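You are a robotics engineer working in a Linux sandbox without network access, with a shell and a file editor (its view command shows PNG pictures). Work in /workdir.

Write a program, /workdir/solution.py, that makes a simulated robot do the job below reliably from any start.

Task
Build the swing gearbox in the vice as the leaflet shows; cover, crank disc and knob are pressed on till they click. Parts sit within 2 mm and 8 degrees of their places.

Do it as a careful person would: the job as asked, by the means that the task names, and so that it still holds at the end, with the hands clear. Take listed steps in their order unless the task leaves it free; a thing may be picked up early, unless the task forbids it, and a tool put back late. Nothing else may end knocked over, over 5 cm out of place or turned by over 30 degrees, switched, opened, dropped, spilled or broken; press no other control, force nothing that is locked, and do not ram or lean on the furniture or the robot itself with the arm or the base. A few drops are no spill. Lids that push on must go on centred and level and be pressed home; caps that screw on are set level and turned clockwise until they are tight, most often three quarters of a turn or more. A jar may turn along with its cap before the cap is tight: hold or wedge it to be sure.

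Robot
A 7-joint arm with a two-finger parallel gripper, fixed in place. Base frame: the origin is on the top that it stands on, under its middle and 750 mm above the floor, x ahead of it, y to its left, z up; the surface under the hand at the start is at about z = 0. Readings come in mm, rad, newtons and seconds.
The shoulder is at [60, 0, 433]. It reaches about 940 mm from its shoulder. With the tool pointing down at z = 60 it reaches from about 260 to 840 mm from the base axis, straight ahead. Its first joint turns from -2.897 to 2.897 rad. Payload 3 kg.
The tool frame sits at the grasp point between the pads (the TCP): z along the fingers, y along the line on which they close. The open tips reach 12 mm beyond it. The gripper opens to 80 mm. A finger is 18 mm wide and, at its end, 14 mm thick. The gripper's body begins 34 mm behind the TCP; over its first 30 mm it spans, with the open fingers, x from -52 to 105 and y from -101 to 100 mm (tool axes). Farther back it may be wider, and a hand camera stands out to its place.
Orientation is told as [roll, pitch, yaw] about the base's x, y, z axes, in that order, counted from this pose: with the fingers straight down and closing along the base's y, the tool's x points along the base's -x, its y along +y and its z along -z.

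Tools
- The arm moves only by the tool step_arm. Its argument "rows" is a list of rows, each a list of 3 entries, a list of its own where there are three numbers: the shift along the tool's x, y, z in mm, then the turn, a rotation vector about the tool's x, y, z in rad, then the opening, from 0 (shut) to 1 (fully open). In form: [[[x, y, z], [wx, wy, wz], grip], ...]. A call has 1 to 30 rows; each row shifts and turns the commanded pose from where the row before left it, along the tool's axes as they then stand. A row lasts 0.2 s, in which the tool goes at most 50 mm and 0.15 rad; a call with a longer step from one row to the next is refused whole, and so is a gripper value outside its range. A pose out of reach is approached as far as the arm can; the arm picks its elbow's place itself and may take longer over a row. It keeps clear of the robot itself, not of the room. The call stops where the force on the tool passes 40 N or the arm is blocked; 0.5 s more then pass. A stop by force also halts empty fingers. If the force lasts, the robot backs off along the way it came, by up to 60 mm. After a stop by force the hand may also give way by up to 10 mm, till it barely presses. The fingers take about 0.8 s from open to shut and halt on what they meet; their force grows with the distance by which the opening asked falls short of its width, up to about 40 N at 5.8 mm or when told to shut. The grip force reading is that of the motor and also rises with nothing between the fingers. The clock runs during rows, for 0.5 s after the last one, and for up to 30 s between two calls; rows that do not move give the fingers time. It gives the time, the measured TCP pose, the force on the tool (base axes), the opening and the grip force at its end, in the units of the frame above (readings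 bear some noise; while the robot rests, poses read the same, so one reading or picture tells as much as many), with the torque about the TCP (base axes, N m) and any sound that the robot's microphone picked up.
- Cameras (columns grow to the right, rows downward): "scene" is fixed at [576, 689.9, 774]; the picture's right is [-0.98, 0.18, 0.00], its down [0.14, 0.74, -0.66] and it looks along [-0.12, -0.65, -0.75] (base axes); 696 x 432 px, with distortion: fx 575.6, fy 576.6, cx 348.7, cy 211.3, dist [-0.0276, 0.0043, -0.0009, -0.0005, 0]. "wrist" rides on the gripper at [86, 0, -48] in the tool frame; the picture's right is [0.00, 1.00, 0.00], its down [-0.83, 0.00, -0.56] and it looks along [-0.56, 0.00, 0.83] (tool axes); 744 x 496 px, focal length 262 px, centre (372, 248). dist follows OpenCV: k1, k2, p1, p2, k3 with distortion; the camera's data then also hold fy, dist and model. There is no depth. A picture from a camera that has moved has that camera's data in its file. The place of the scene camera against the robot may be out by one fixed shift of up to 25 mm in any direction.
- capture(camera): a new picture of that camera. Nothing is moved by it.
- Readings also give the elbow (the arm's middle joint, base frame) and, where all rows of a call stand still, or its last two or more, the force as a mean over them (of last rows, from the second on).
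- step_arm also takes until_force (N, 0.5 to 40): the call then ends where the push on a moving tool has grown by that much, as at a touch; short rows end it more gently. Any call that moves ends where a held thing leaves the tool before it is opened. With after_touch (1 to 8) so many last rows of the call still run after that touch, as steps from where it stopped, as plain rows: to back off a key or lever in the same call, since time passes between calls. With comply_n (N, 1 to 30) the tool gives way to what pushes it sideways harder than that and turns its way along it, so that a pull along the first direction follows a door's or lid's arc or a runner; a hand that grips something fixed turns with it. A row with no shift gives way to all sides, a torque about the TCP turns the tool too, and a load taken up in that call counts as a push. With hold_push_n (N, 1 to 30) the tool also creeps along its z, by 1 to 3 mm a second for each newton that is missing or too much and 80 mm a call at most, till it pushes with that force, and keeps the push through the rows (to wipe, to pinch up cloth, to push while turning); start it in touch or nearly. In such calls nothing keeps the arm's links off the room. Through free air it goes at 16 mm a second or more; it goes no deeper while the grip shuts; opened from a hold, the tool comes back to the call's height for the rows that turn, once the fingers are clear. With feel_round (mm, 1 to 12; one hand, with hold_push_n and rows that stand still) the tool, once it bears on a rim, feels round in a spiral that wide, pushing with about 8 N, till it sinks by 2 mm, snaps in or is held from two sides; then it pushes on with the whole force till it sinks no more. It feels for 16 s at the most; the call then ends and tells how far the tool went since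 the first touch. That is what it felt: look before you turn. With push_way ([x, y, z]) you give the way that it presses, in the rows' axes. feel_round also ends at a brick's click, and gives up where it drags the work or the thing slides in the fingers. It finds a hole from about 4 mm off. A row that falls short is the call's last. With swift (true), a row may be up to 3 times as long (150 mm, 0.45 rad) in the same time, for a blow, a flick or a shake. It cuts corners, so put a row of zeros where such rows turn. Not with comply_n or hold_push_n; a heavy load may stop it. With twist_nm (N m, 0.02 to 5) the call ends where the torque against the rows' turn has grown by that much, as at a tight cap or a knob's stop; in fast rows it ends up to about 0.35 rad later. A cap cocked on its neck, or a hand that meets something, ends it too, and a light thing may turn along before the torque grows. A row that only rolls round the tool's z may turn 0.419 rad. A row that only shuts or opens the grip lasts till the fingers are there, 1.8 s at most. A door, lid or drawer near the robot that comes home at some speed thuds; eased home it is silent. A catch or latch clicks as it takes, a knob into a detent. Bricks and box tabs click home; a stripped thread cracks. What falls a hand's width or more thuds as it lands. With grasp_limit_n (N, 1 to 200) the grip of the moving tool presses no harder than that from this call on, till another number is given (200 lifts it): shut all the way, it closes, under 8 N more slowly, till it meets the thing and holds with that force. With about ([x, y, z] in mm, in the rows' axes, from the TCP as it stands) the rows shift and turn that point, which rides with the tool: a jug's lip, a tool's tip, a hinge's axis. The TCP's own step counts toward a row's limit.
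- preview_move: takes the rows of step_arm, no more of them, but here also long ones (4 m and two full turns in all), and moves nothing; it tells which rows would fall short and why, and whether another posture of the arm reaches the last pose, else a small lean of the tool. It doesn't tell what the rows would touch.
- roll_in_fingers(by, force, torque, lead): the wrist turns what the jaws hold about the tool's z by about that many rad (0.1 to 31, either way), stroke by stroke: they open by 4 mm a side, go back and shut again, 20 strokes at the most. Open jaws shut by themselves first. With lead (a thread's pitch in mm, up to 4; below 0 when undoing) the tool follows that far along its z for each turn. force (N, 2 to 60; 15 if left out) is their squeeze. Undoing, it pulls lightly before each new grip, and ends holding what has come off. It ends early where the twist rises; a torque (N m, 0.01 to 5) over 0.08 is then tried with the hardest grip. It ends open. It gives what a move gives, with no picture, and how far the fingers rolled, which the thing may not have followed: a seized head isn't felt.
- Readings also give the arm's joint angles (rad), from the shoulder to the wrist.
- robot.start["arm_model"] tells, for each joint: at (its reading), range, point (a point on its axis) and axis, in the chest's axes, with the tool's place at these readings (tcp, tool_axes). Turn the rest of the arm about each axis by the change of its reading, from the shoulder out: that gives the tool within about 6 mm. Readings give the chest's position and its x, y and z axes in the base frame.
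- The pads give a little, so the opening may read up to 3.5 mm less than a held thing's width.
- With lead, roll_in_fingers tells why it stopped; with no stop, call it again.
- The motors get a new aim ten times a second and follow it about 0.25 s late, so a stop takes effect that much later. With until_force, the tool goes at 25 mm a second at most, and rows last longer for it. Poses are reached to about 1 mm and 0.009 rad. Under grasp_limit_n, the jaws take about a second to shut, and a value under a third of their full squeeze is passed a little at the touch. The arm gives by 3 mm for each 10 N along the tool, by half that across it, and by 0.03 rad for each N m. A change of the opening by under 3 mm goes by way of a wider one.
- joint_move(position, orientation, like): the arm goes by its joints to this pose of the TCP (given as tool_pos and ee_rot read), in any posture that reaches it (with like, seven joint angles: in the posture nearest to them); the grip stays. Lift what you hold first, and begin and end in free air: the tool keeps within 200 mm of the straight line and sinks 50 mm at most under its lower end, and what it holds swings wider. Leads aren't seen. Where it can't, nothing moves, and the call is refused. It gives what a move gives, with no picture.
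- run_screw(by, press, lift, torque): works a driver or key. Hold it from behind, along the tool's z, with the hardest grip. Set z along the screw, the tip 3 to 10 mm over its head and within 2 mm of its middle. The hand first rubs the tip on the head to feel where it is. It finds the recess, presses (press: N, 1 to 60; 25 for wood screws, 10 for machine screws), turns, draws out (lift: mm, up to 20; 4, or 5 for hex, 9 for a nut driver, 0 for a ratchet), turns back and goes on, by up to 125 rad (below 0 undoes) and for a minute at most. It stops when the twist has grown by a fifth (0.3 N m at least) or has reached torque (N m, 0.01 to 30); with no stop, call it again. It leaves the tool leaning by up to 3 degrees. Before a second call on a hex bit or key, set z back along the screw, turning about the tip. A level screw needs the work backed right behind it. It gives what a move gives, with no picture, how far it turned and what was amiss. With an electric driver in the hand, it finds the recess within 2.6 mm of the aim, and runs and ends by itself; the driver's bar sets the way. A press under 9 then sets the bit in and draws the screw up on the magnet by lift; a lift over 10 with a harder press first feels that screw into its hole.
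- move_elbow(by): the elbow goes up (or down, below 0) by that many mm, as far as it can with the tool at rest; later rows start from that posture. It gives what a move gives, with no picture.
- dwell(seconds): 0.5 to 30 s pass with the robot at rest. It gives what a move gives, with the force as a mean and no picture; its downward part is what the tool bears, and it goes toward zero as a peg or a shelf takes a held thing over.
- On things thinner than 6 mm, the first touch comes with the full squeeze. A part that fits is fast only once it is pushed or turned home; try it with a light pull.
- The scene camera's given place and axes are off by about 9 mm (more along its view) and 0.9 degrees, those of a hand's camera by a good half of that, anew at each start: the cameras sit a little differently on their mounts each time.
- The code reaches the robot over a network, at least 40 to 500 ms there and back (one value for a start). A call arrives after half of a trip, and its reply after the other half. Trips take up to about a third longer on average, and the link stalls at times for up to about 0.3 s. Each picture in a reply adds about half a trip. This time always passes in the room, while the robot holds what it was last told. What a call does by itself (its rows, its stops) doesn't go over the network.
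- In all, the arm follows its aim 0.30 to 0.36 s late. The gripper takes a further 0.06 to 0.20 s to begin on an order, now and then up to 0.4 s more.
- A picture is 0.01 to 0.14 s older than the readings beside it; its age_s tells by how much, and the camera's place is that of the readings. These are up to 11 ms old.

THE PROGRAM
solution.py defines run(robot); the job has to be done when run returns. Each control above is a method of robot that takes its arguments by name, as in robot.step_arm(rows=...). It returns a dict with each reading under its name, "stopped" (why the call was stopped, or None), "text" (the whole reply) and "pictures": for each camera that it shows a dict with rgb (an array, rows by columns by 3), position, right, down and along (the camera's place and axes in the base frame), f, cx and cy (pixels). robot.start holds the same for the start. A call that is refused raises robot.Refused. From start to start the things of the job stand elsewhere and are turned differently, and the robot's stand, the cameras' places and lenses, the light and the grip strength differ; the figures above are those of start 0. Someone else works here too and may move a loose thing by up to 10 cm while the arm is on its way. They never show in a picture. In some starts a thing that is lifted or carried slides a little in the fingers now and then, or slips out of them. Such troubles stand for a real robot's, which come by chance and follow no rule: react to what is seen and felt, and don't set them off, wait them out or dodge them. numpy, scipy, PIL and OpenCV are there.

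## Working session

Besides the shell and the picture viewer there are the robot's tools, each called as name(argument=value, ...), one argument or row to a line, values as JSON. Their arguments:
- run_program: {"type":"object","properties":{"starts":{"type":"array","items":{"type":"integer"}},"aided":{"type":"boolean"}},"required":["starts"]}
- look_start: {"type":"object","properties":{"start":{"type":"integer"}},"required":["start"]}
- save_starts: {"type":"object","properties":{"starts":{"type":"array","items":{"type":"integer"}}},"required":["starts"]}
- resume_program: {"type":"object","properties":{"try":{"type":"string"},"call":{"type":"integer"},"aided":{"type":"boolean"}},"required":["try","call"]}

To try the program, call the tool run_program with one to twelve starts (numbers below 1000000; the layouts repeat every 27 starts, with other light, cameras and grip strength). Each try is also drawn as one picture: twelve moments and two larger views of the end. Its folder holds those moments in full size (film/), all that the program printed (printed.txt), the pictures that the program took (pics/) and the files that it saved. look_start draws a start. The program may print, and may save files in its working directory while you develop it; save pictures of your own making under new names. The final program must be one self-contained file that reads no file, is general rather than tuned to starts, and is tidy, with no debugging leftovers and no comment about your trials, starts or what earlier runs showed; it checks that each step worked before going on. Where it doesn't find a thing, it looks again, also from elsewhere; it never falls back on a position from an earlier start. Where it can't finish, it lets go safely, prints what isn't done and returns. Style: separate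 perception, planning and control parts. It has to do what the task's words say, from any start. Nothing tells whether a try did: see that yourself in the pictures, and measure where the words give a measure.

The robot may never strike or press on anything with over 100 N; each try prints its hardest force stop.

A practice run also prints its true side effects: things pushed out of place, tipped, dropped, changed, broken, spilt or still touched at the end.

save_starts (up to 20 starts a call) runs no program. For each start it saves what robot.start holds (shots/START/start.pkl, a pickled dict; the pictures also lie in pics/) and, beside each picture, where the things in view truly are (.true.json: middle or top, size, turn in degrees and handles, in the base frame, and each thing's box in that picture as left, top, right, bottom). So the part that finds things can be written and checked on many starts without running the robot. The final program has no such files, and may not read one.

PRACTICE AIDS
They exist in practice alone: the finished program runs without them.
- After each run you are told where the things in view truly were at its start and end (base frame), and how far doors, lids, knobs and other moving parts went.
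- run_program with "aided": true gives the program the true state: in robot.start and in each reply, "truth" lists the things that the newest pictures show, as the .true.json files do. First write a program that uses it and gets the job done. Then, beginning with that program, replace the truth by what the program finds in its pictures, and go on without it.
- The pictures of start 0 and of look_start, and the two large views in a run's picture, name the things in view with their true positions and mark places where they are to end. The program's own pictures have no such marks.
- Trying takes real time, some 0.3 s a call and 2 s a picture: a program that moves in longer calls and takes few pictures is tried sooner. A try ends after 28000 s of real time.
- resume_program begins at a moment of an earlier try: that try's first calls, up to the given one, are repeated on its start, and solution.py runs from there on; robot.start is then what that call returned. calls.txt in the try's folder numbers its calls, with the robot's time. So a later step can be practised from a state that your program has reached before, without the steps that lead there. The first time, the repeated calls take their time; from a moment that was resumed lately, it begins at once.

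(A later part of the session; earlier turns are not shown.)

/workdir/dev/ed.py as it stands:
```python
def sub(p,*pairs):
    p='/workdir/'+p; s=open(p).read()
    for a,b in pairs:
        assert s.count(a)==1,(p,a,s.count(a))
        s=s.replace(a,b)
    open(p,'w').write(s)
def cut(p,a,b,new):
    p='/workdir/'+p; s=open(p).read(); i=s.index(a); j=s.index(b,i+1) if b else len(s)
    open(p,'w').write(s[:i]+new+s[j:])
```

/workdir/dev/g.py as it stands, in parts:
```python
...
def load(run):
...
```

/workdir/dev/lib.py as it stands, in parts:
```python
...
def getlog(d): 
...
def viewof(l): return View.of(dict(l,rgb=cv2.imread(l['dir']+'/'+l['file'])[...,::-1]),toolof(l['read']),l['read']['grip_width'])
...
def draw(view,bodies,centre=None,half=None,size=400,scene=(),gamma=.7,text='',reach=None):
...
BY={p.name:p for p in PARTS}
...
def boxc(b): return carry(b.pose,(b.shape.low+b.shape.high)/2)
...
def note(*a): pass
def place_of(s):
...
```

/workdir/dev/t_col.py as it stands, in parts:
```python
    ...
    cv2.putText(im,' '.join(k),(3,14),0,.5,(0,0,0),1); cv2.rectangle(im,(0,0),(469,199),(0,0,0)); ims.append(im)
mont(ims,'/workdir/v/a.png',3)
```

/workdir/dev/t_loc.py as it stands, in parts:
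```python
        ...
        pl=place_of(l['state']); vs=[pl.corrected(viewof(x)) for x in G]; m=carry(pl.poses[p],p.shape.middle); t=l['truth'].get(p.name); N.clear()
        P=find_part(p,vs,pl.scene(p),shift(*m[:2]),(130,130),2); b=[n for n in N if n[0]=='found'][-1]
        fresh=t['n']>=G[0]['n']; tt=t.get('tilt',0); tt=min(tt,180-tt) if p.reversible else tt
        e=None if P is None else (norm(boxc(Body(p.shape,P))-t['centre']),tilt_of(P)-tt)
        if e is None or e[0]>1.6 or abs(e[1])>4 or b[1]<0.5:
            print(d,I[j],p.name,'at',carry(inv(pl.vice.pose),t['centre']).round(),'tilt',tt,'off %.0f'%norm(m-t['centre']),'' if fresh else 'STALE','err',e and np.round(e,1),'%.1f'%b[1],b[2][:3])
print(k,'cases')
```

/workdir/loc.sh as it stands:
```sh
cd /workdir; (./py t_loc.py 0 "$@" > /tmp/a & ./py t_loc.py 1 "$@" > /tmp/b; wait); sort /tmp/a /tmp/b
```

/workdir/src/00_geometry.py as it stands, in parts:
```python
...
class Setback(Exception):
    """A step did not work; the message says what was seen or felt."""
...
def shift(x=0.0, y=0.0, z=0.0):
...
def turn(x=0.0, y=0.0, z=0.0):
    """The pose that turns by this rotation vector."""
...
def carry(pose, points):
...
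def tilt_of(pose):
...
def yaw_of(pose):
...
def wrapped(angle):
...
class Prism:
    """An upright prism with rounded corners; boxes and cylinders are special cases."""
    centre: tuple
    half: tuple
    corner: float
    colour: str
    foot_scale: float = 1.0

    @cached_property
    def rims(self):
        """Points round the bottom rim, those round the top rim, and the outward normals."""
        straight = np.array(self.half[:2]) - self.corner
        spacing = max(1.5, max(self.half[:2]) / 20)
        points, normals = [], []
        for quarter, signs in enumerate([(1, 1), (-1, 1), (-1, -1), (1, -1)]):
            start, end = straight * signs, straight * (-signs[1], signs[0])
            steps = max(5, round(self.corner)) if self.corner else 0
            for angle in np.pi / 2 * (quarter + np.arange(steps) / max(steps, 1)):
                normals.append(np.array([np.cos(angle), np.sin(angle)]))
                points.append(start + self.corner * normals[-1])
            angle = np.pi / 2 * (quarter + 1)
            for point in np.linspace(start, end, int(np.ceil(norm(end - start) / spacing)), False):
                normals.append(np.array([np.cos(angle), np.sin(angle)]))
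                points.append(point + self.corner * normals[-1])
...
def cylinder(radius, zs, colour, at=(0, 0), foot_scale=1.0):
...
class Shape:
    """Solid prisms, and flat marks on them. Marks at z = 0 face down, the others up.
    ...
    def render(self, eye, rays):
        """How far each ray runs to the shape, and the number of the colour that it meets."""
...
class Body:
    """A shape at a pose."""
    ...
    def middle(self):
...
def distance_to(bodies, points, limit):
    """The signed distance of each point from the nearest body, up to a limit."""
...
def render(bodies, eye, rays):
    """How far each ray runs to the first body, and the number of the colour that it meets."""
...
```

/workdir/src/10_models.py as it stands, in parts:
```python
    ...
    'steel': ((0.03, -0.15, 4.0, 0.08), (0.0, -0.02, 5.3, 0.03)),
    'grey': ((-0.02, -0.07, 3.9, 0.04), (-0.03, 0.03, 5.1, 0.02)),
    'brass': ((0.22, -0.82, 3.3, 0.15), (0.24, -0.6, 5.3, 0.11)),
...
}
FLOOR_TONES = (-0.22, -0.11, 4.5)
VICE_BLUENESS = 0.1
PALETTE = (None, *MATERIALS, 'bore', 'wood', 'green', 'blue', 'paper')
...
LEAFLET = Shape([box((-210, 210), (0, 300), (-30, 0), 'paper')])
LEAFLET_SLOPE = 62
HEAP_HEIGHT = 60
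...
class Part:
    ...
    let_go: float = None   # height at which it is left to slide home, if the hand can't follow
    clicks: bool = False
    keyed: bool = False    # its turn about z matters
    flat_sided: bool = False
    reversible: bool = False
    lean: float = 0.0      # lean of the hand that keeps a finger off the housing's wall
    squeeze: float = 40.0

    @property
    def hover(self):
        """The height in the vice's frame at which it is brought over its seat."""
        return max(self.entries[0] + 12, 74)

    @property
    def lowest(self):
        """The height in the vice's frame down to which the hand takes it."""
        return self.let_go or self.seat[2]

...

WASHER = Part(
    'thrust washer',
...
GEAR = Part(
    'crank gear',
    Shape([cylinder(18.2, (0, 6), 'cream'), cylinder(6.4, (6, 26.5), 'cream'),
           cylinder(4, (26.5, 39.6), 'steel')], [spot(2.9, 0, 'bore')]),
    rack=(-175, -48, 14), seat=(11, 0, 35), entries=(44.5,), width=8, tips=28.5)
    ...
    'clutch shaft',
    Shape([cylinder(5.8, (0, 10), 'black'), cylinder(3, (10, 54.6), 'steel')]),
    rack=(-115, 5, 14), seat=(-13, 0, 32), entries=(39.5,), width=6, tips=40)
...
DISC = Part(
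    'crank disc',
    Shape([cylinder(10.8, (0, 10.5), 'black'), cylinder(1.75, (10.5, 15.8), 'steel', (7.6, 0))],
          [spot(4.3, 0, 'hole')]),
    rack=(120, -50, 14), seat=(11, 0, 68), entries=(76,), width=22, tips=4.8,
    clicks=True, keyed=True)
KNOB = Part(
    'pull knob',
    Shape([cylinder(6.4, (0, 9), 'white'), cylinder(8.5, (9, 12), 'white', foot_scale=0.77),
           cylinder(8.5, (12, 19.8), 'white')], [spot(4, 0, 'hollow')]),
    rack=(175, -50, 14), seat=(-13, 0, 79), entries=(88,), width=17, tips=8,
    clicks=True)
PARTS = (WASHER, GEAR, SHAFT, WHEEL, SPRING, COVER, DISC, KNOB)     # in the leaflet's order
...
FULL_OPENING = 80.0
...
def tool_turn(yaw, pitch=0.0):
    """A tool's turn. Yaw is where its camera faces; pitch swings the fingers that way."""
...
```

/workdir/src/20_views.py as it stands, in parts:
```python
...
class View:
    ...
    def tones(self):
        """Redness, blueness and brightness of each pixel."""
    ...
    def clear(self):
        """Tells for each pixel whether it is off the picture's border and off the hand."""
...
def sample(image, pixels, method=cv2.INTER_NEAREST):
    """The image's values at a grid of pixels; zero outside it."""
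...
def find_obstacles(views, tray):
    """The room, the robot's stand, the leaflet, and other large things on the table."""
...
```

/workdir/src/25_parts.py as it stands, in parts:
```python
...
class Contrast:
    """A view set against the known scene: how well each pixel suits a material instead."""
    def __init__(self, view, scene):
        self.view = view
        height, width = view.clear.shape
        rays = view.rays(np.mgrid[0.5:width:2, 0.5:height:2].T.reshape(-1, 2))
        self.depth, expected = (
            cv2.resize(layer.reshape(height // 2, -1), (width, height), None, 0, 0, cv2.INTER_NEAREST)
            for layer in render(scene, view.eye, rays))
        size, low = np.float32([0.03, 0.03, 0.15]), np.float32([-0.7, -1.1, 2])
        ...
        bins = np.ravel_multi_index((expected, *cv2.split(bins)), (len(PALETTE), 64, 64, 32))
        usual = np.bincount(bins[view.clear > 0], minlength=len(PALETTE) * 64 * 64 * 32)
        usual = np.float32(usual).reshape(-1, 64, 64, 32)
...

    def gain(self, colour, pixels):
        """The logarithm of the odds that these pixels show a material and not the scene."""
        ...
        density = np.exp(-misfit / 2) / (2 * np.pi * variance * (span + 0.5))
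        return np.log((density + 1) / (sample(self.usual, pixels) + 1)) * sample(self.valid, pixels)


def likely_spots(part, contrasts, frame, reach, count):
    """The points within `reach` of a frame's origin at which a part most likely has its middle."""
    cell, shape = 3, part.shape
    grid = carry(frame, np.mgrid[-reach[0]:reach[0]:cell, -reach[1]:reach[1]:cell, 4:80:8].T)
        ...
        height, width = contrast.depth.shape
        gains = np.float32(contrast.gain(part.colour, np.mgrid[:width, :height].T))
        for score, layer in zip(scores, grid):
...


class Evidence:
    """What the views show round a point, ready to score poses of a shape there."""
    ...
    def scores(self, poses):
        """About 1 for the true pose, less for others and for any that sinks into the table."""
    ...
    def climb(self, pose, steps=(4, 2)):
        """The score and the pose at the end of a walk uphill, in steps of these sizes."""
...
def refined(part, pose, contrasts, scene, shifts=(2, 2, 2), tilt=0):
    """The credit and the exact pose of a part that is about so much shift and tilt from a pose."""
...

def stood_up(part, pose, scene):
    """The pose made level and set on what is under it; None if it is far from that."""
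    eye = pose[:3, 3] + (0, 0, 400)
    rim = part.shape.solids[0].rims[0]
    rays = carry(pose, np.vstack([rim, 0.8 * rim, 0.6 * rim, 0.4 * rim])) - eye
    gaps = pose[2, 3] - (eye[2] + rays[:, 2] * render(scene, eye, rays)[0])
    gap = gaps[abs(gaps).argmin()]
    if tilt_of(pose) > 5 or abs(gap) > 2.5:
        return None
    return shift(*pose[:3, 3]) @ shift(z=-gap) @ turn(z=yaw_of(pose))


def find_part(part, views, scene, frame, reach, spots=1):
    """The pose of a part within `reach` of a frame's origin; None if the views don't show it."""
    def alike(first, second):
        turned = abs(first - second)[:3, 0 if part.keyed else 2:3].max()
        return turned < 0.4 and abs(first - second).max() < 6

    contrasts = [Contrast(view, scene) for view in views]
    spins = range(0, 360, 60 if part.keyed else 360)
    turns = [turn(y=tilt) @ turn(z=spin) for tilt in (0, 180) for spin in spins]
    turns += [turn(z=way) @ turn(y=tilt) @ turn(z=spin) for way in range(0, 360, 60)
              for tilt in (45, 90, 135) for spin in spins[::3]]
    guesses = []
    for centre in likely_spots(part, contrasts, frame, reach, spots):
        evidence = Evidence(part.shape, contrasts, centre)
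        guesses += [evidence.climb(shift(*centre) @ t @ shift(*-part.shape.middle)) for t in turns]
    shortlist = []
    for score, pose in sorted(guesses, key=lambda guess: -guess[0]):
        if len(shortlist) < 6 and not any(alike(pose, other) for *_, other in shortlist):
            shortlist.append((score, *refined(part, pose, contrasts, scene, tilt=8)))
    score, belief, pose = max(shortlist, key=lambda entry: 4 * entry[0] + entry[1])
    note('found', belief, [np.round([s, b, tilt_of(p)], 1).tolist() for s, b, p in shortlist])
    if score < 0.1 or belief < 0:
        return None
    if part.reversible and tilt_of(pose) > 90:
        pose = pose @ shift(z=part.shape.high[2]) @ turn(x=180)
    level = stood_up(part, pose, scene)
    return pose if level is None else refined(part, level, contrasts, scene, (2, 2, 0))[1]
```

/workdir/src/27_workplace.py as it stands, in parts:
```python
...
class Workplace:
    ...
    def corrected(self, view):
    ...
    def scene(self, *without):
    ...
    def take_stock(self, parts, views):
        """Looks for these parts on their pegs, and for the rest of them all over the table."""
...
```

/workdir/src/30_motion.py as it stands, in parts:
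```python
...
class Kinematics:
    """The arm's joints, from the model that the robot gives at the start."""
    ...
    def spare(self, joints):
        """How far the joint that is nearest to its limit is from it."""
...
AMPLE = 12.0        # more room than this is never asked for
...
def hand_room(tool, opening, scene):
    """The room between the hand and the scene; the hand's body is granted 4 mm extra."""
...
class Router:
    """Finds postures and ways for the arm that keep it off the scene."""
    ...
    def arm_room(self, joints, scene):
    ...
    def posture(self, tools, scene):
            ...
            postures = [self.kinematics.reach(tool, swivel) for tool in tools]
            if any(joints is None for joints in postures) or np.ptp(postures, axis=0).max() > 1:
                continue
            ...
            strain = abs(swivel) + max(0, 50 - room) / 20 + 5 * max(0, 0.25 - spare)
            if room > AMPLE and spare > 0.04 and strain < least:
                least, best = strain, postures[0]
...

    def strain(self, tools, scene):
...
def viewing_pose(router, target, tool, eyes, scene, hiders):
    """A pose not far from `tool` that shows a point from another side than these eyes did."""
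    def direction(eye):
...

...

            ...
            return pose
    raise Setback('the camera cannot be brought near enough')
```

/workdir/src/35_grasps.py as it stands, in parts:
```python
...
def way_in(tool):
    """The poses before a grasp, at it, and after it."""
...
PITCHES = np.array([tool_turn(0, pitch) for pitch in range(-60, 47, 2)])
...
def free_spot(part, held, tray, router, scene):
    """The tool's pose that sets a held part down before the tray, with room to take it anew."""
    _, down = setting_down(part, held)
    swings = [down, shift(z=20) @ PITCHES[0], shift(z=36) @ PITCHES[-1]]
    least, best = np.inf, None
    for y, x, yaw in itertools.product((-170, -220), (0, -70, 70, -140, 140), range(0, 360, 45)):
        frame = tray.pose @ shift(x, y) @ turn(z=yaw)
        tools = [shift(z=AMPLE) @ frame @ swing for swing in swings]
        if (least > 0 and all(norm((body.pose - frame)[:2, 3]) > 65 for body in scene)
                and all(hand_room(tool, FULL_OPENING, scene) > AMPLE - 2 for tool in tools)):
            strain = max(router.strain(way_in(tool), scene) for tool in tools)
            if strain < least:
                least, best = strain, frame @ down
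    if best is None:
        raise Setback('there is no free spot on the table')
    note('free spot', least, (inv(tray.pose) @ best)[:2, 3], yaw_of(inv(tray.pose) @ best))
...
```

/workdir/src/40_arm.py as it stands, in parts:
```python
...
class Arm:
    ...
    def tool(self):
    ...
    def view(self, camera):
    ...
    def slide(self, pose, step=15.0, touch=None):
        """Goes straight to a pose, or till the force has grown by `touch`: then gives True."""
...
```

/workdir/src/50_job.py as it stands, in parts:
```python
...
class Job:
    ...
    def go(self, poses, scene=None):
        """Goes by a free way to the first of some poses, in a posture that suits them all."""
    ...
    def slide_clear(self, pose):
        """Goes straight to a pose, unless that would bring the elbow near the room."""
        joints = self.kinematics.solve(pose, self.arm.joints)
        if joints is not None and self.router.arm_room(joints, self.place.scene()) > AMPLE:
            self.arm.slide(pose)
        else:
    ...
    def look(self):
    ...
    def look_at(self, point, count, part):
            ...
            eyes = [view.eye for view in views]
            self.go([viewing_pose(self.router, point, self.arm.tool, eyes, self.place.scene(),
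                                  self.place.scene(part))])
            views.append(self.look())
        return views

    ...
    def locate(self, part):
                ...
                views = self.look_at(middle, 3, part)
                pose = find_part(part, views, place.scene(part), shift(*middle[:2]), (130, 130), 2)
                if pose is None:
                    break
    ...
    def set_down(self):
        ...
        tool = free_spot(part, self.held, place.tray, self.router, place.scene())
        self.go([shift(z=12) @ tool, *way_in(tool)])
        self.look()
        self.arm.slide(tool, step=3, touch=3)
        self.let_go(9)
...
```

```bash
cd /workdir; cat > /tmp/p.py <<'E'
from ed import *
sub('src/25_parts.py',("        usual = np.bincount(bins[view.clear > 0], minlength","""        # Vivid colours are never usual on plain things, however large they loom.
        vivid = (view.tones[..., 0] > 0.5) | (view.tones[..., 1] < -0.55)
        counted = (view.clear > 0) & (~vivid | np.isin(np.array(PALETTE), VIVID)[expected])
        usual = np.bincount(bins[counted], minlength"""))
sub('src/10_models.py',("FLOOR_TONES =","VIVID = ('brass', 'red', 'yellow')\nFLOOR_TONES ="))
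sub('dev/t_loc.py',("        k+=1\n","""        t=l['truth'][p.name]; key=(d,p.name,tuple(t['centre']))
        if d>='032' and (key in seen or norm(carry(l['state']['poses'][p.name],p.shape.middle)-t['centre'])>100): continue
        seen.add(key); k+=1
"""),("N=[];","seen=set(); N=[];"))
E
./py /tmp/p.py; sh loc.sh 031_start12 032
```

```text
031_start12 14 thrust washer at [-108.  -57.   14.] tilt 90 off 9  err None -3.3 [[0.0, -3.3, 0.0], [0.0, -3.3, 180.0], [0.0, -3.3, 0.0]]
032_start0 213 clutch spring at [-150.  -12.   13.] tilt 90 off 86  err [ 23.4 -30. ] 0.9 [[1.2, 0.9, 60.0], [1.2, 0.8, 119.7], [1.1, 1.0, 75.8]]
032_start0 235 gearbox cover at [-94.  -1.  30.] tilt 27 off 54  err None -0.1 [[0.3, -0.5, 32.2], [0.3, -0.8, 25.1], [0.3, -0.1, 159.6]]
032_start0 29 crank disc at [-63.  65.  16.] tilt 0 off 2  err [80.6 30.4] 0.5 [[0.9, 0.2, 21.8], [0.9, 0.3, 34.7], [0.9, 0.1, 19.5]]
032_start0 290 pull knob at [ 123. -195.    8.] tilt 93 off 91  err [ 2.9 -5.3] 2.9 [[0.2, -1.4, 97.9], [0.2, 0.5, 61.2], [0.2, 2.9, 87.7]]
032_start0 66 thrust washer at [-76. -41.  10.] tilt 0 off 48  err None -3.3 [[0.0, -3.3, 0.0], [0.0, -3.3, 180.0], [0.0, -3.3, 0.0]]
032_start12 109 clutch shaft at [-117.   35.   35.] tilt 0 off 19  err None 3.3 [[0.1, -1.5, 90.5], [0.0, 1.7, 20.7], [0.0, 0.4, 119.1]]
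032_start12 268 clutch spring at [-88. -39.  13.] tilt 0 off 43  err None -0.1 [[0.4, -2.6, 100.9], [0.4, -0.1, 89.6], [0.3, -8.2, 88.8]]
032_start12 287 crank disc at [-116.   20.   18.] tilt 23 off 24  err [ 1.9 -0.7] 1.4 [[0.3, 0.0, 54.8], [0.3, -0.2, 37.5], [0.3, 0.2, 10.2]]
032_start12 300 pull knob at [71. 29. 18.] tilt 0 off 50  err [ 2.2 14.1] 1.8 [[0.5, 1.8, 14.1], [0.4, 0.3, 119.8], [0.4, 0.0, 119.9]]
032_start12 334 crank disc at [-142. -147.   10.] tilt 90 off 91  err [ 2.4 -5.6] 3.6 [[0.9, 3.3, 84.3], [0.9, 3.6, 84.4], [0.9, 3.1, 84.5]]
032_start12 45 thrust washer at [141. -35.   9.] tilt 0 off 13  err None -3.3 [[0.0, -3.3, 0.0], [0.0, -3.3, 180.0], [0.0, -3.3, 45.0]]
032_start12 93 crank gear at [94. 39. 34.] tilt 36 off 63  err [ 1.7 -0.1] 0.8 [[0.2, 0.8, 35.9], [0.1, -0.1, 73.4], [0.1, -0.5, 86.6]]
032_start19 137 worm wheel at [103. -24.  11.] tilt 0 off 28  err [0.3 5.4] 1.9 [[1.1, 1.6, 5.5], [1.1, 1.9, 174.6], [-0.0, -7.2, 7.5]]
032_start19 194 gearbox cover at [-89.   2.  28.] tilt 6 off 33  err [ 20.  151.3] 0.0 [[0.2, 0.0, 157.3], [0.2, -0.0, 157.5], [0.2, -1.0, 16.1]]
032_start19 212 gearbox cover at [  -1. -222.    4.] tilt 0 off 2  err [  2.4 173.8] 1.3 [[0.9, 1.1, 1.3], [0.9, 1.3, 173.8], [0.9, 1.3, 173.8]]
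032_start19 229 crank disc at [-165.  -83.   18.] tilt 90 off 72  err None -0.7 [[0.5, -1.3, 31.9], [0.5, -0.7, 18.9], [0.5, -0.8, 74.1]]
032_start19 308 clutch spring at [   1. -220.    5.] tilt 0 off 1  err [1.6 5.2] 3.1 [[1.6, 2.9, 174.0], [1.6, 3.1, 5.2], [1.2, 0.7, 111.1]]
032_start19 321 gearbox cover at [-87. -70.  15.] tilt 5 off 26  err [  4.2 170.2] 1.1 [[0.3, 1.1, 175.2], [0.3, 1.1, 175.2], [0.3, -0.2, 4.6]]
032_start19 348 pull knob at [-205.   61.   15.] tilt 80 off 69  err [ 1.9 -1.6] 3.3 [[0.7, 0.5, 72.8], [0.7, -0.3, 49.3], [0.7, 3.3, 78.4]]
032_start19 77 clutch shaft at [-118.  -38.   35.] tilt 0 off 48  err [ 62.7 142.5] 0.1 [[0.3, -1.2, 94.5], [0.3, -1.1, 120.4], [0.3, -1.1, 89.9]]
032_start22 125 crank gear at [-87.  -3.  29.] tilt 0 off 30  err None -3.3 [[0.0, -3.3, 0.0], [0.0, -3.3, 180.0], [0.0, -3.3, 45.0]]
032_start22 169 clutch shaft at [  26. -248.    4.] tilt 92 off 37  err [1.7 1.7] 2.4 [[0.7, 2.4, 93.7], [0.4, 2.0, 87.3], [0.3, -0.1, 93.5]]
032_start22 179 clutch shaft at [   6. -227.   28.] tilt 0 off 8  err None 1.0 [[0.0, -0.9, 130.1], [0.0, -0.3, 87.4], [0.0, 0.3, 124.6]]
032_start22 244 gearbox cover at [-96. -49.  21.] tilt 14 off 19  err None -0.3 [[0.2, -1.1, 169.4], [0.2, -1.1, 169.4], [0.1, -1.6, 10.4]]
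72 cases
72 cases
```

```bash
cd /workdir; cat > /tmp/p.py <<'E'
from ed import *
P='src/25_parts.py'
cut('src/10_models.py',"    @property\n    def colour","WASHER = Part",'''    @cached_property
    def core(self):
        """The solids that are of its main material."""
        solids = self.shape.solids
        return Shape([solid for solid in solids if solid.colour == solids[0].colour])


''')
sub(P,("cell, shape = 3, part.shape","cell, shape = 3, part.core"),
("gains = np.float32(contrast.gain(part.colour, np.mgrid[:width, :height].T))","gains = np.float32(contrast.gain(shape.solids[0].colour, np.mgrid[:width, :height].T)).clip(-1)"))
cut(P,"def stood_up(",None,'''def stood_up(part, pose, scene):
    """The pose made level and set on what is under it; None if it is far from that."""
    eye = pose[:3, 3] + (0, 0, 400)
    rim = part.shape.solids[0].rims[0]
    rays = carry(pose, np.vstack([rim, 0.8 * rim, 0.6 * rim, 0.4 * rim])) - eye
    gaps = pose[2, 3] - (eye[2] + rays[:, 2] * render(scene, eye, rays)[0])
    gap = gaps[abs(gaps).argmin()]
    if tilt_of(pose) > 20 or abs(gap) > 2.5:
        return None
    return shift(*pose[:3, 3]) @ shift(z=-gap) @ turn(z=yaw_of(pose))


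def likely_poses(part, contrasts, spots, count=6):
    """Some unlike poses of a part round these spots that suit the colours best."""
    def alike(first, second):
        turned = abs(first - second)[:3, 0 if part.keyed else 2:3].max()
        return turned < 0.4 and abs(first - second).max() < 6

    spins = range(0, 360, 60 if part.keyed else 360)
    turns = [turn(y=tilt) @ turn(z=spin) for tilt in (0, 180) for spin in spins]
    turns += [turn(z=way) @ turn(y=tilt) @ turn(z=spin) for way in range(0, 360, 60)
              for tilt in (45, 90, 135) for spin in spins[::3]]
    guesses, poses = [], []
    for centre in spots:
        evidence = Evidence(part.shape, contrasts, centre, 8 + norm(part.shape.middle - part.core.middle))
        guesses += [evidence.climb(shift(*centre) @ t @ shift(*-part.core.middle)) for t in turns]
    for _, pose in sorted(guesses, key=lambda guess: -guess[0]):
        if part.reversible and tilt_of(pose) > 90:
            pose = pose @ shift(z=part.shape.high[2]) @ turn(x=180)
        if len(poses) < count and not any(alike(pose, other) for other in poses):
            poses.append(pose)
    return poses


def find_part(part, views, scene, frame, reach, spots=1):
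    """The pose of a part within `reach` of a frame's origin; None if the views don't show it."""
    contrasts, fits, options = [Contrast(view, scene) for view in views], [], []
    for guess in likely_poses(part, contrasts, likely_spots(part, contrasts, frame, reach, spots)):
        fits.append(refined(part, guess, contrasts, scene, tilt=8))
        if (level := stood_up(part, fits[-1][1], scene)) is not None:
            fits.append(refined(part, level, contrasts, scene, (2, 2, 0)))
    for belief, pose in fits:
        body = Body(part.shape, pose)
        [score] = Evidence(part.shape, contrasts, body.middle).scores(pose[None])
        overlap = -distance_to(scene, body.points, 20).min()
        note('cand', score, belief, overlap, pose)
        belief += 0.7 * (tilt_of(pose) < 0.1) - 0.5 * max(0, overlap - 1)
        if score > 0.05 and belief > -0.5:
            options.append((4 * score + belief, pose))
    return max(options, key=lambda option: option[0], default=(0, None))[1]


''')
cut('dev/t_loc.py',"        P=find_part",None,'''        P=find_part(p,vs,pl.scene(p),shift(*m[:2]),(130,130),2)
        tt=t.get('tilt',0); fold=lambda a: min(a,180-a) if p.reversible else a
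        def err(P): return np.round([norm(boxc(Body(p.shape,P))-t['centre']+(0,0,0.5)),fold(tilt_of(P))-fold(tt),p.keyed*(tt<30)*wrapped(np.degrees(np.arctan2(P[1,0],P[0,0]))-t['yaw'])],1)
        good=lambda e: e[0]<2.2 and abs(e[1])<7 and abs(e[2])<6
        C=[(n[1:4],err(n[4]),n[4] is P) for n in N if n[0]=='cand']; OUT.append((d,I[j],p.name,norm(m-t['centre']),tt,C))
        if (P is None and norm(m-t['centre'])<100) or P is not None and (not good(err(P)) or tt==0 and tilt_of(P)>1):
            print(d[:3]+d[9:],I[j],p.name.split()[1],carry(inv(pl.vice.pose),t['centre']).round(),'tilt',tt,'off %.0f'%norm(m-t['centre']),*['got %s %s'%(np.round(c[0],1),c[1]) for c in C if c[2]],*['good %s'%np.round(c[0],1) for c in C if good(c[1])][:2])
pickle.dump(OUT,open(f'/tmp/loc{sys.argv[1]}.pkl','wb')); print(k,'cases')
''')
sub('dev/t_loc.py',("seen=set();","OUT=[]; seen=set();"))
E
./py /tmp/p.py; time sh loc.sh 029 030 031 032
```

```text
03015 78 disc [12.  3. 75.] tilt 0 off 3
03112 14 washer [-108.  -57.   14.] tilt 90 off 9 got [0.2 0.6 1. ] [  3.3 -14.9  -0. ]
03120 64 knob [ 4. 85. 18.] tilt 0 off 378 got [  0.3  -0.2 -20. ] [529.4   9.2  -0. ]
03124 76 disc [ 139. -221.    7.] tilt 0 off 2 got [ 1.   3.3 -0.2] [ 1.2  1.  -1.4] good [ 1.   3.3 -0.2] good [ 1.   2.4 -0. ]
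03126 22 gear [  -1. -220.   20.] tilt 0 off 11 got [1.1 3.4 0.9] [ 0.3  1.1 -0. ] good [1.1 3.4 0.9] good [1.1 2.7 0. ]
0320 213 spring [-150.  -12.   13.] tilt 90 off 86 got [1.1 1.3 1.7] [ 23.1 -15.3   0. ]
0320 235 cover [-94.  -1.  30.] tilt 27 off 54
0320 29 disc [-63.  65.  16.] tilt 0 off 2 got [ 0.9  0.4 -3.3] [ 80.7  29.7 -41.9]
0320 290 knob [ 123. -195.    8.] tilt 93 off 91 got [0.1 4.3 6.7] [ 7.8 -9.  -0. ]
0320 66 washer [-76. -41.  10.] tilt 0 off 48
03212 109 shaft [-117.   35.   35.] tilt 0 off 19
03212 268 spring [-88. -39.  13.] tilt 0 off 43 got [0.4 0.9 3.3] [79.  87.1 -0. ] good [-0.3 -1.   1.4] good [-0.3 -1.   0. ]
03212 287 disc [-116.   20.   18.] tilt 23 off 24 got [0.3 1.5 0.1] [ 2.3  0.4 16.8]
03212 334 disc [-142. -147.   10.] tilt 90 off 91 got [ 0.8  3.7 -0.7] [ 3.1 -5.5 -0. ]
03212 45 washer [141. -35.   9.] tilt 0 off 13
03212 93 gear [94. 39. 34.] tilt 36 off 63 got [0.2 1.4 3.4] [ 3.  -1.1  0. ]
03219 194 cover [-89.   2.  28.] tilt 6 off 33
03219 229 disc [-165.  -83.   18.] tilt 90 off 72 got [ 0.4  1.8 -0.6] [ 5.8  0.  -0. ]
03219 77 shaft [-118.  -38.   35.] tilt 0 off 48
03222 125 gear [-87.  -3.  29.] tilt 0 off 30
03222 179 shaft [   6. -227.   28.] tilt 0 off 8
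03222 244 cover [-96. -49.  21.] tilt 14 off 19
186 cases
186 cases
real	2m51.374s
user	5m30.923s
sys	0m1.905s
```

```bash
cd /workdir; cat > dev/t_case.py <<'E'
from lib import *
rows=[]
for a in sys.argv[1:]:
    d,i=a.split(':'); d=d[:3]+'_start'+d[3:]; L=getlog(d); G=L[int(i):int(i)+3]; l=G[-1]; p=BY[l['part']]; pl=place_of(l['state']); t=l['truth'][p.name]; c=np.array(t['centre']); sc=pl.scene(p)
    vs=[pl.corrected(viewof(x)) for x in G]; C=[Contrast(v,sc) for v in vs]; m=carry(pl.poses[p],p.shape.middle); row=[]
    P=shift(*c-(0,0,0.5))@shift(*-(p.shape.low+p.shape.high)/2)
    print(a,[(s-c).round() for s in likely_spots(p,C,shift(*m[:2]),(130,130),4)],'upright',Evidence(p.shape,C,c).scores(P[None]),'%.1f'%refined(p,P,C,sc)[0])
    for k in C:
        g=k.gain(p.core.solids[0].colour,np.mgrid[:744,:496].T); im=np.float32(np.dstack([(-g*40).clip(0,255),(g*120).clip(0,255),g*0]))
        row+=[draw(k.view,[],c,p.shape.radius+12,200),draw(replace(k.view,image=np.log(im+10)),[],c,p.shape.radius+12,200)]
    rows.append(np.hstack(row))
cv2.imwrite('/workdir/v/a.png',np.vstack(rows))
E
./py t_case.py 0320:66 03212:109 03222:179 03212:268 03222:125
```

```text
0320:66 [array([-6., -4., 10.]), array([-177., -139.,   -6.]), array([-153., -139.,   -6.]), array([-129., -139.,   -6.])] upright [0.] -3.3
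03212:109 [array([ -1., -23., -16.]), array([  2.,  -2., -24.]), array([-16., -44.,  24.]), array([-22., -74., -16.])] upright [0.03] 1.8
03222:179 [array([ -1.,  -1., -24.]), array([ 59., 128.,  48.]), array([ 20., 107.,  40.]), array([ 23., 128.,  32.])] upright [-0.37] 0.8
03212:268 [array([-1.,  1.,  6.]), array([-25.,  73.,   6.]), array([-154., -149.,   62.]), array([-28.,  73.,  38.])] upright [-0.34] -1.2
03222:125 [array([ 2.,  8., -9.]), array([ 98.,  92., -17.]), array([  47., -151.,  -25.]), array([  83., -151.,  -25.])] upright [-0.15] -0.0
```

View /workdir/v/a.png

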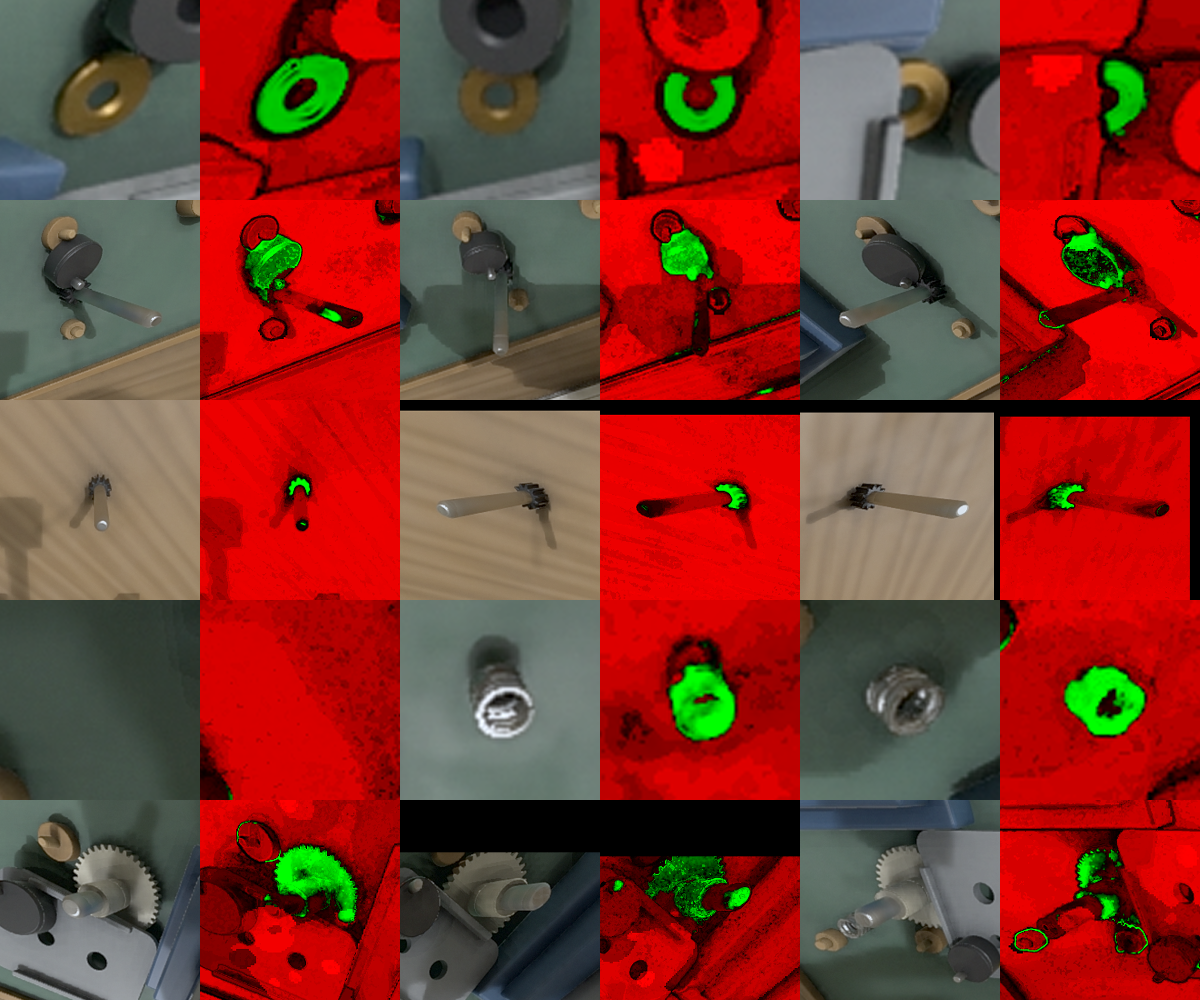

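```bash
cd /workdir; f() { sed 's/swing_to\///g; s/ q3 -\?0.0//' | cut -c1-135; }; grep -B4 -m1 "passed its limit" runs/032_start22/notes.txt | f;  grep -n "passed its limit" runs/032_start22/notes.txt | sed -n 3p | cut -d: -f1 | { read n; sed -n "$((n-7)),$((n+4))p" runs/032_start22/notes.txt | f; }; echo; grep -B3 -m1 "passed its limit" runs/032_start12/notes.txt | f; echo;  grep -B12 -m1 "passed its limit" runs/032_start0/notes.txt | f; echo; grep -B3 -m1 "no free spot" runs/032_start0/notes.txt | f; cat > /tmp/t.py <<'E'
from lib import *
for d,i in (('032_start0',311),('032_start22',189)):
    s=getlog(d)[i]['state']; print({k.split()[1]:(inv(s['tray'])@P)[:3,3].round().tolist() for k,P in s['poses'].items()})
E
./py /tmp/t.py
```

```text
# found 2.14 [[0.9, 2.1, 1.5], [0.8, 0.8, 0.2], [0.8, 1.3, 3.2], [0.8, 1.0, 5.8], [0.8, 1.5, 4.4], [0.7, 0.7, 45.1]]
# grasp crank disc True 0.00 180.00
128 233s fetch/approach/set_opening [  58.8 -213.4   99.7] y180 F [ 0. -1. -0.] w 34.1 
129 237s go/jump [ 128.7 -118.8   94.4] y78 F [-0. -0.  0.] w 34.1 
130 239s go/jump [ 130.  -118.9   67.7] y78 F [0. 0. 2.] w 34.1 the force on the tool passed its limit at 40 N (the readings are from a
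714 1346s fetch/grip/set_opening [-95.1 -48.6  30.8] y-171 F [-0. -1. -0.] w 49.4 q3 0.2 
715 fetch/grip/look x259.png
716 1348s fetch/lift/slide [-93.7 -49.7  66.2] y-171 F [0. 1. 1.] w 49.4 q3 0.2 
717 fetch/lift/look x260.png
# free spot 0.00 [   0. -220.] 135.00
718 1352s go/jump [-94.1 -49.5  94.2] y-171 F [ 0. -0. -0.] w 49.4 q3 0.3 
719 1354s go/jump [   0.5 -219.6   94. ] y135 F [ 0. -0. -0.] w 49.4 q3 -0.1 
720 1355s go/jump [   0.8 -221.2   68.5] y135 F [ 1. -0.  1.] w 49.4 q3 -0.1 the force on the tool passed its limit at 40 N (the readin
# SETBACK gearbox cover 260 the force on the tool passed its limit at 40 N (the readings are from after the stop); the commanded pose i
721 1357s clear_hand/slide_clear/slide [   0.1 -221.4  104.1] y135 F [-0. -1. -1.] w 49.4 q3 -0.1 
# free spot 0.00 [   0. -220.] 135.00
722 1360s go/jump [   1.  -222.3   67.2] y135 F [-0. -0.  2.] w 49.5 q3 -0.1 the force on the tool passed its limit at 40 N (the readin

# pregrasp -0.56 1.05
712 1235s fetch/grip/slide [123.4 -55.1  31.3] y-49 F [-0. -0.  3.] w 22.4 q3 -0.1 
713 1236s grip/settle/jump [123.6 -54.9  31.1] y-49 F [-4. -3. 10.] w 21.7 q3 -0.1 
714 1237s fetch/grip/set_opening [124.3 -52.3  31.1] y-49 F [-0.  0.  0.] w 0.1 q3 -0.1 stopped in row 1: the force on the tool passed 

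715 1383s go/jump [ -29.6 -203.8   94.2] y148 F [ 1. -0. -0.] w 49.2 
716 1387s jump [ -17.9 -106.7   93.4] y-59 F [0. 0. 0.] w 49.2 
717 1391s jump [   0.3 -219.9   95. ] y135 F [-0. -0. -1.] w 49.2 
718 1392s go/jump [   0.3 -220.3   49.9] y135 F [-0.  0.  0.] w 49.2 
719 fetch/set_down/look x260.png
720 1394s fetch/set_down/slide [   1.  -219.6   38.7] y135 F [ 0. -0.  0.] w 49.2 
721 1396s set_down/let_go/set_opening [   0.3 -219.1   38.7] y135 F [-0. -1.  0.] w 58.3 
722 1398s _run/fetch/set_opening [   0.3 -219.1   38.7] y135 F [-0.  0.  0.] w 62.3 
723 1399s fetch/slide_clear/slide [   0.4 -219.2   41.1] y135 F [-0.  0. -0.] w 62.3 
724 1403s fetch/slide_clear/slide [  -5.7 -212.1   41.1] y135 F [ 0. -0. -0.] w 62.3 q3 -0.1 
725 _run/fetch/look x261.png
726 1404s fetch/grip/slide [  -7.6 -209.7   41.8] y135 F [-1. -0. -1.] w 62.3 q3 -0.1 
727 1407s grip/settle/jump [-151.6 -153.2   17.9] y-48 F [-1. -0.  1.] w 62.3 q3 0.1 the force on the tool passed its limit at 40 N (th

903 fetch/grip/look x310.png
904 1722s fetch/lift/slide [-162.4  -25.6   69.6] y-124 F [ 0. -1. -0.] w 11.9 
905 fetch/lift/look x311.png
# SETBACK crank gear 311 there is no free spot on the table [-163.  -26.   68.] 29
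{'shaft': [-115.0, -44.0, 11.0], 'wheel': [-123.0, -24.0, 14.0], 'spring': [121.0, -195.0, 9.0], 'cover': [-7.0, -214.0, 36.0], 'disc': [-139.0, 15.0, 8.0], 'knob': [186.0, 13.0, 8.0]}
{'wheel': [180.0, -17.0, 8.0], 'spring': [-103.0, 27.0, 8.0], 'cover': [-80.0, -45.0, 8.0], 'disc': [-104.0, -32.0, 8.0], 'knob': [150.0, -25.0, 8.0], 'washer': [92.0, 70.0, 8.0], 'gear': [114.0, -38.0, 8.0], 'shaft': [112.0, 218.0, 27.0]}
```

```bash
cd /workdir; cat > /tmp/p.py <<'E'
from ed import *
P='src/25_parts.py'; J='src/50_job.py'; M='src/30_motion.py'; G='src/35_grasps.py'
sub('src/10_models.py',("cylinder(3, (10, 54.6), 'steel')","cylinder(3, (10, 54.6), 'polished')"),
("    'grey': (","    'polished': ((0.03, -0.15, 4.0, 0.08), (0.0, -0.02, 5.3, 0.03)),\n    'grey': ("))
sub(P,("        return np.log((density + 1) / (sample(self.usual, pixels) + 1)) * sample(self.valid, pixels)",
"""        usual = sample(self.usual, pixels)
        mirrored = 0.6 * usual if colour == 'polished' else 0
        return np.log((density + mirrored + 1) / (usual + 1)) * sample(self.valid, pixels)"""),
("0.7 * (tilt_of(pose) < 0.1) - 0.5 * max(0, overlap - 1)","(tilt_of(pose) < 0.1) - 0.5 * max(0, overlap - 1, -overlap - 8)"),
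("            fits.append(refined(part, level","            if tilt_of(fits[-1][1]) < 3:\n                fits.pop()\n            fits.append(refined(part, level"))
sub(M,("np.ptp(postures, axis=0).max() > 1","(abs(np.diff(postures, axis=0)) > 1).any()"),("spare > 0.04","spare > 0.08"),
("    raise Setback('the camera cannot be brought near enough')","    return None"),("than these eyes did.","than these eyes; or None."))
cut(G,"    swings = [down","    if best is None",'''    swings = [down, shift(z=20) @ PITCHES[0], shift(z=36) @ PITCHES[-1]]
    sweep = np.array([*shift(z=15) @ PITCHES[::13], *shift(z=70) @ PITCHES[::-13]])
    least, best = np.inf, None
    places = itertools.product((-220, -170, -280), (0, -70, 70, -140, 140, -210, 210))
    for (y, x), yaw in itertools.product(places, range(0, 360, 45)):
        frame = tray.pose @ shift(x, y) @ turn(z=yaw)
        tools = [shift(z=AMPLE) @ frame @ swing for swing in swings]
        if (least > 0 and all(norm((body.pose - frame)[:2, 3]) > 65 for body in scene)
                and all(hand_room(tool, FULL_OPENING, scene) > AMPLE - 2 for tool in tools)
                and (strain := router.strain(frame @ sweep, scene)) < least):
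            least, best = strain, frame @ down
''')
sub(J,('''            self.go([viewing_pose(self.router, point, self.arm.tool, eyes, self.place.scene(),
                                  self.place.scene(part))])
            views.append(self.look())
''','''            pose = viewing_pose(self.router, point, self.arm.tool, eyes, self.place.scene(),
                                self.place.scene(part))
            if pose is not None:
                self.go([pose])
                views.append(self.look())
'''),
('''                pose = find_part(part, views, place.scene(part), shift(*middle[:2]), (130, 130), 2)
''','''                pose = find_part(part, views, place.scene(part), shift(*middle[:2]), (130, 130), 2) if views else None
'''),
('''        if joints is not None and self.router.arm_room(joints, self.place.scene()) > AMPLE:
''','''        if (joints is not None and self.kinematics.spare(joints) > 0.08
                and self.router.arm_room(joints, self.place.scene()) > AMPLE):
'''),("unless that would bring the elbow near the room","if the arm can do that in its present posture"),
('''        self.go([shift(z=12) @ tool, *way_in(tool)])
        self.look()
''','''        self.go(way_in(tool)[::-1])
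        if self.arm.slide(shift(z=8) @ tool, touch=4):
            place.obstacles.append(Body(LUMP, shift(*tool[:2, 3])))
            raise Setback('something is in the way of setting it down')
        self.look()
'''))
sub('src/10_models.py',("LEAFLET_SLOPE =","LUMP = Shape([cylinder(25, (0, 25), None)])                          # a thing that was only felt\nLEAFLET_SLOPE ="))
E
./py /tmp/p.py; cat > dev/t_stock.py <<'E'
import lib
from lib import *
runs=sorted(os.path.basename(d) for a in sys.argv[2:] for d in glob.glob('/workdir/runs/'+a+'*'))[int(sys.argv[1])::2]
N=[]; lib.note=lambda *a: N.append(a)
for d in runs:
    L=getlog(d); S=[l for l in L if l['tag']=='get_bearings/survey']; l=[l for l in L if l['state']][0]; pl=place_of(l['state']); vs=[pl.corrected(viewof(x)) for x in S]
    pl.obstacles=find_obstacles(vs,pl.tray); t0=time.time(); pl.take_stock(PARTS,vs); o=''
    for p in PARTS:
        t=l['truth'][p.name]; e=norm(boxc(Body(p.shape,pl.poses[p]))-t['centre']) if p in pl.poses else 999
        if e>12 or p in pl.doubtful and p not in (GEAR,DISC,KNOB): o+=' %s true %s got %s'%(p.name,carry(inv(pl.tray.pose),t['centre']).round(),p in pl.poses and (inv(pl.tray.pose)@pl.poses[p])[:3,3].round())
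    N.clear(); t0=time.time(); free_spot(KNOB,inv(shift(z=20)@tool_turn(0)),pl.tray,Router(Kinematics(pickle.load(open(l['dir']+'/start.pkl','rb'))),pl.tray),pl.scene())
    if o or N[0][1]>0: print(d,len(S),o,N[0][1:],'%.0fs'%(time.time()-t0))
E
cat > two.sh <<'E'
cd /workdir; s=$1; shift; (./py $s 0 "$@" > /tmp/a & ./py $s 1 "$@" > /tmp/b; wait); sort /tmp/a /tmp/b
E
sh two.sh t_stock.py 029 030 031 032 | sed 's/np.float64//g'; ONLY=shaft sh loc.sh 032
```

```text
029_start1 5  ((0.6036554934282691), array([ 210., -280.]), (90.0)) 9s
029_start3 5  (0.3, array([-140., -280.]), (-90.00000000000001)) 6s
029_start6 5  crank disc true [270. -72.   7.] got False ((0.4749962120970338), array([ 210., -280.]), (135.0)) 10s
030_start10 5  ((0.4749962092945907), array([ 210., -280.]), (135.0)) 9s
030_start12 5  ((0.7749931404828174), array([  70., -280.]), (44.99999999999999)) 6s
030_start13 5  ((0.4749961509709564), array([ 210., -280.]), (135.0)) 10s
030_start15 5  (0.3, array([-210., -280.]), (-90.00000000000001)) 5s
030_start16 5  ((0.6038911139599505), array([ 210., -280.]), (90.0)) 8s
030_start17 5  ((0.4745634283877038), array([ 210., -280.]), (135.0)) 9s
030_start18 5  ((0.47499616073786227), array([ 210., -280.]), (135.0)) 10s
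030_start7 5  ((0.6036564056798526), array([ 210., -280.]), (90.0)) 11s
030_start8 5  (0.3, array([-210., -280.]), (-90.00000000000001)) 11s
031_start12 5  ((0.774993132601034), array([  70., -280.]), (45.0)) 7s
031_start17 5  ((0.4745634289162197), array([ 210., -280.]), (135.0)) 10s
031_start19 5  ((0.4749960119105111), array([ 210., -280.]), (135.0)) 8s
031_start20 5  pull knob true [ 5. 85. 19.] got False ((0.7749904341251579), array([-140., -280.]), (-135.00000000000003)) 5s
031_start21 5  (0.3, array([-140., -280.]), (-90.00000000000001)) 7s
031_start22 5  ((0.6024396512620548), array([ 210., -280.]), (90.0)) 8s
031_start23 5  ((0.6055754276363594), array([ 210., -280.]), (90.0)) 11s
031_start24 5  crank disc true [-90. 159.   8.] got False ((0.4715275902170305), array([ 210., -280.]), (135.0)) 8s
031_start25 5  (0.3, array([-140., -280.]), (-90.00000000000001)) 7s
031_start26 5  ((0.6039068067932554), array([ 210., -280.]), (90.0)) 8s
03212 109 shaft [-117.   35.   35.] tilt 0 off 19
03219 77 shaft [-118.  -38.   35.] tilt 0 off 48
8 cases
8 casesTraceback (most recent call last):
  File "/workdir/dev/t_stock.py", line 7, in <module>
    pl.obstacles=find_obstacles(vs,pl.tray); t0=time.time(); pl.take_stock(PARTS,vs); o=''
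                 ~~~~~~~~~~~~~~^^^^^^^^^^^^
  File "/tmp/sol_6446.py", line 546, in find_obstacles
    table = TableMap(views, tray.pose @ shift(y=225), (480, 105))
  File "/tmp/sol_6446.py", line 500, in __init__
    self.redness, self.blueness, _ = np.moveaxis(tones, -1, 0)
    ^^^^^^^^^^^^^^^^^^^^^^^^^^^^^^
ValueError: not enough values to unpack (expected 3, got 0)
Traceback (most recent call last):
  File "/workdir/dev/t_stock.py", line 7, in <module>
    pl.obstacles=find_obstacles(vs,pl.tray); t0=time.time(); pl.take_stock(PARTS,vs); o=''
                 ~~~~~~~~~~~~~~^^^^^^^^^^^^
  File "/tmp/sol_6447.py", line 546, in find_obstacles
    table = TableMap(views, tray.pose @ shift(y=225), (480, 105))
  File "/tmp/sol_6447.py", line 500, in __init__
    self.redness, self.blueness, _ = np.moveaxis(tones, -1, 0)
    ^^^^^^^^^^^^^^^^^^^^^^^^^^^^^^
ValueError: not enough values to unpack (expected 3, got 0)
```

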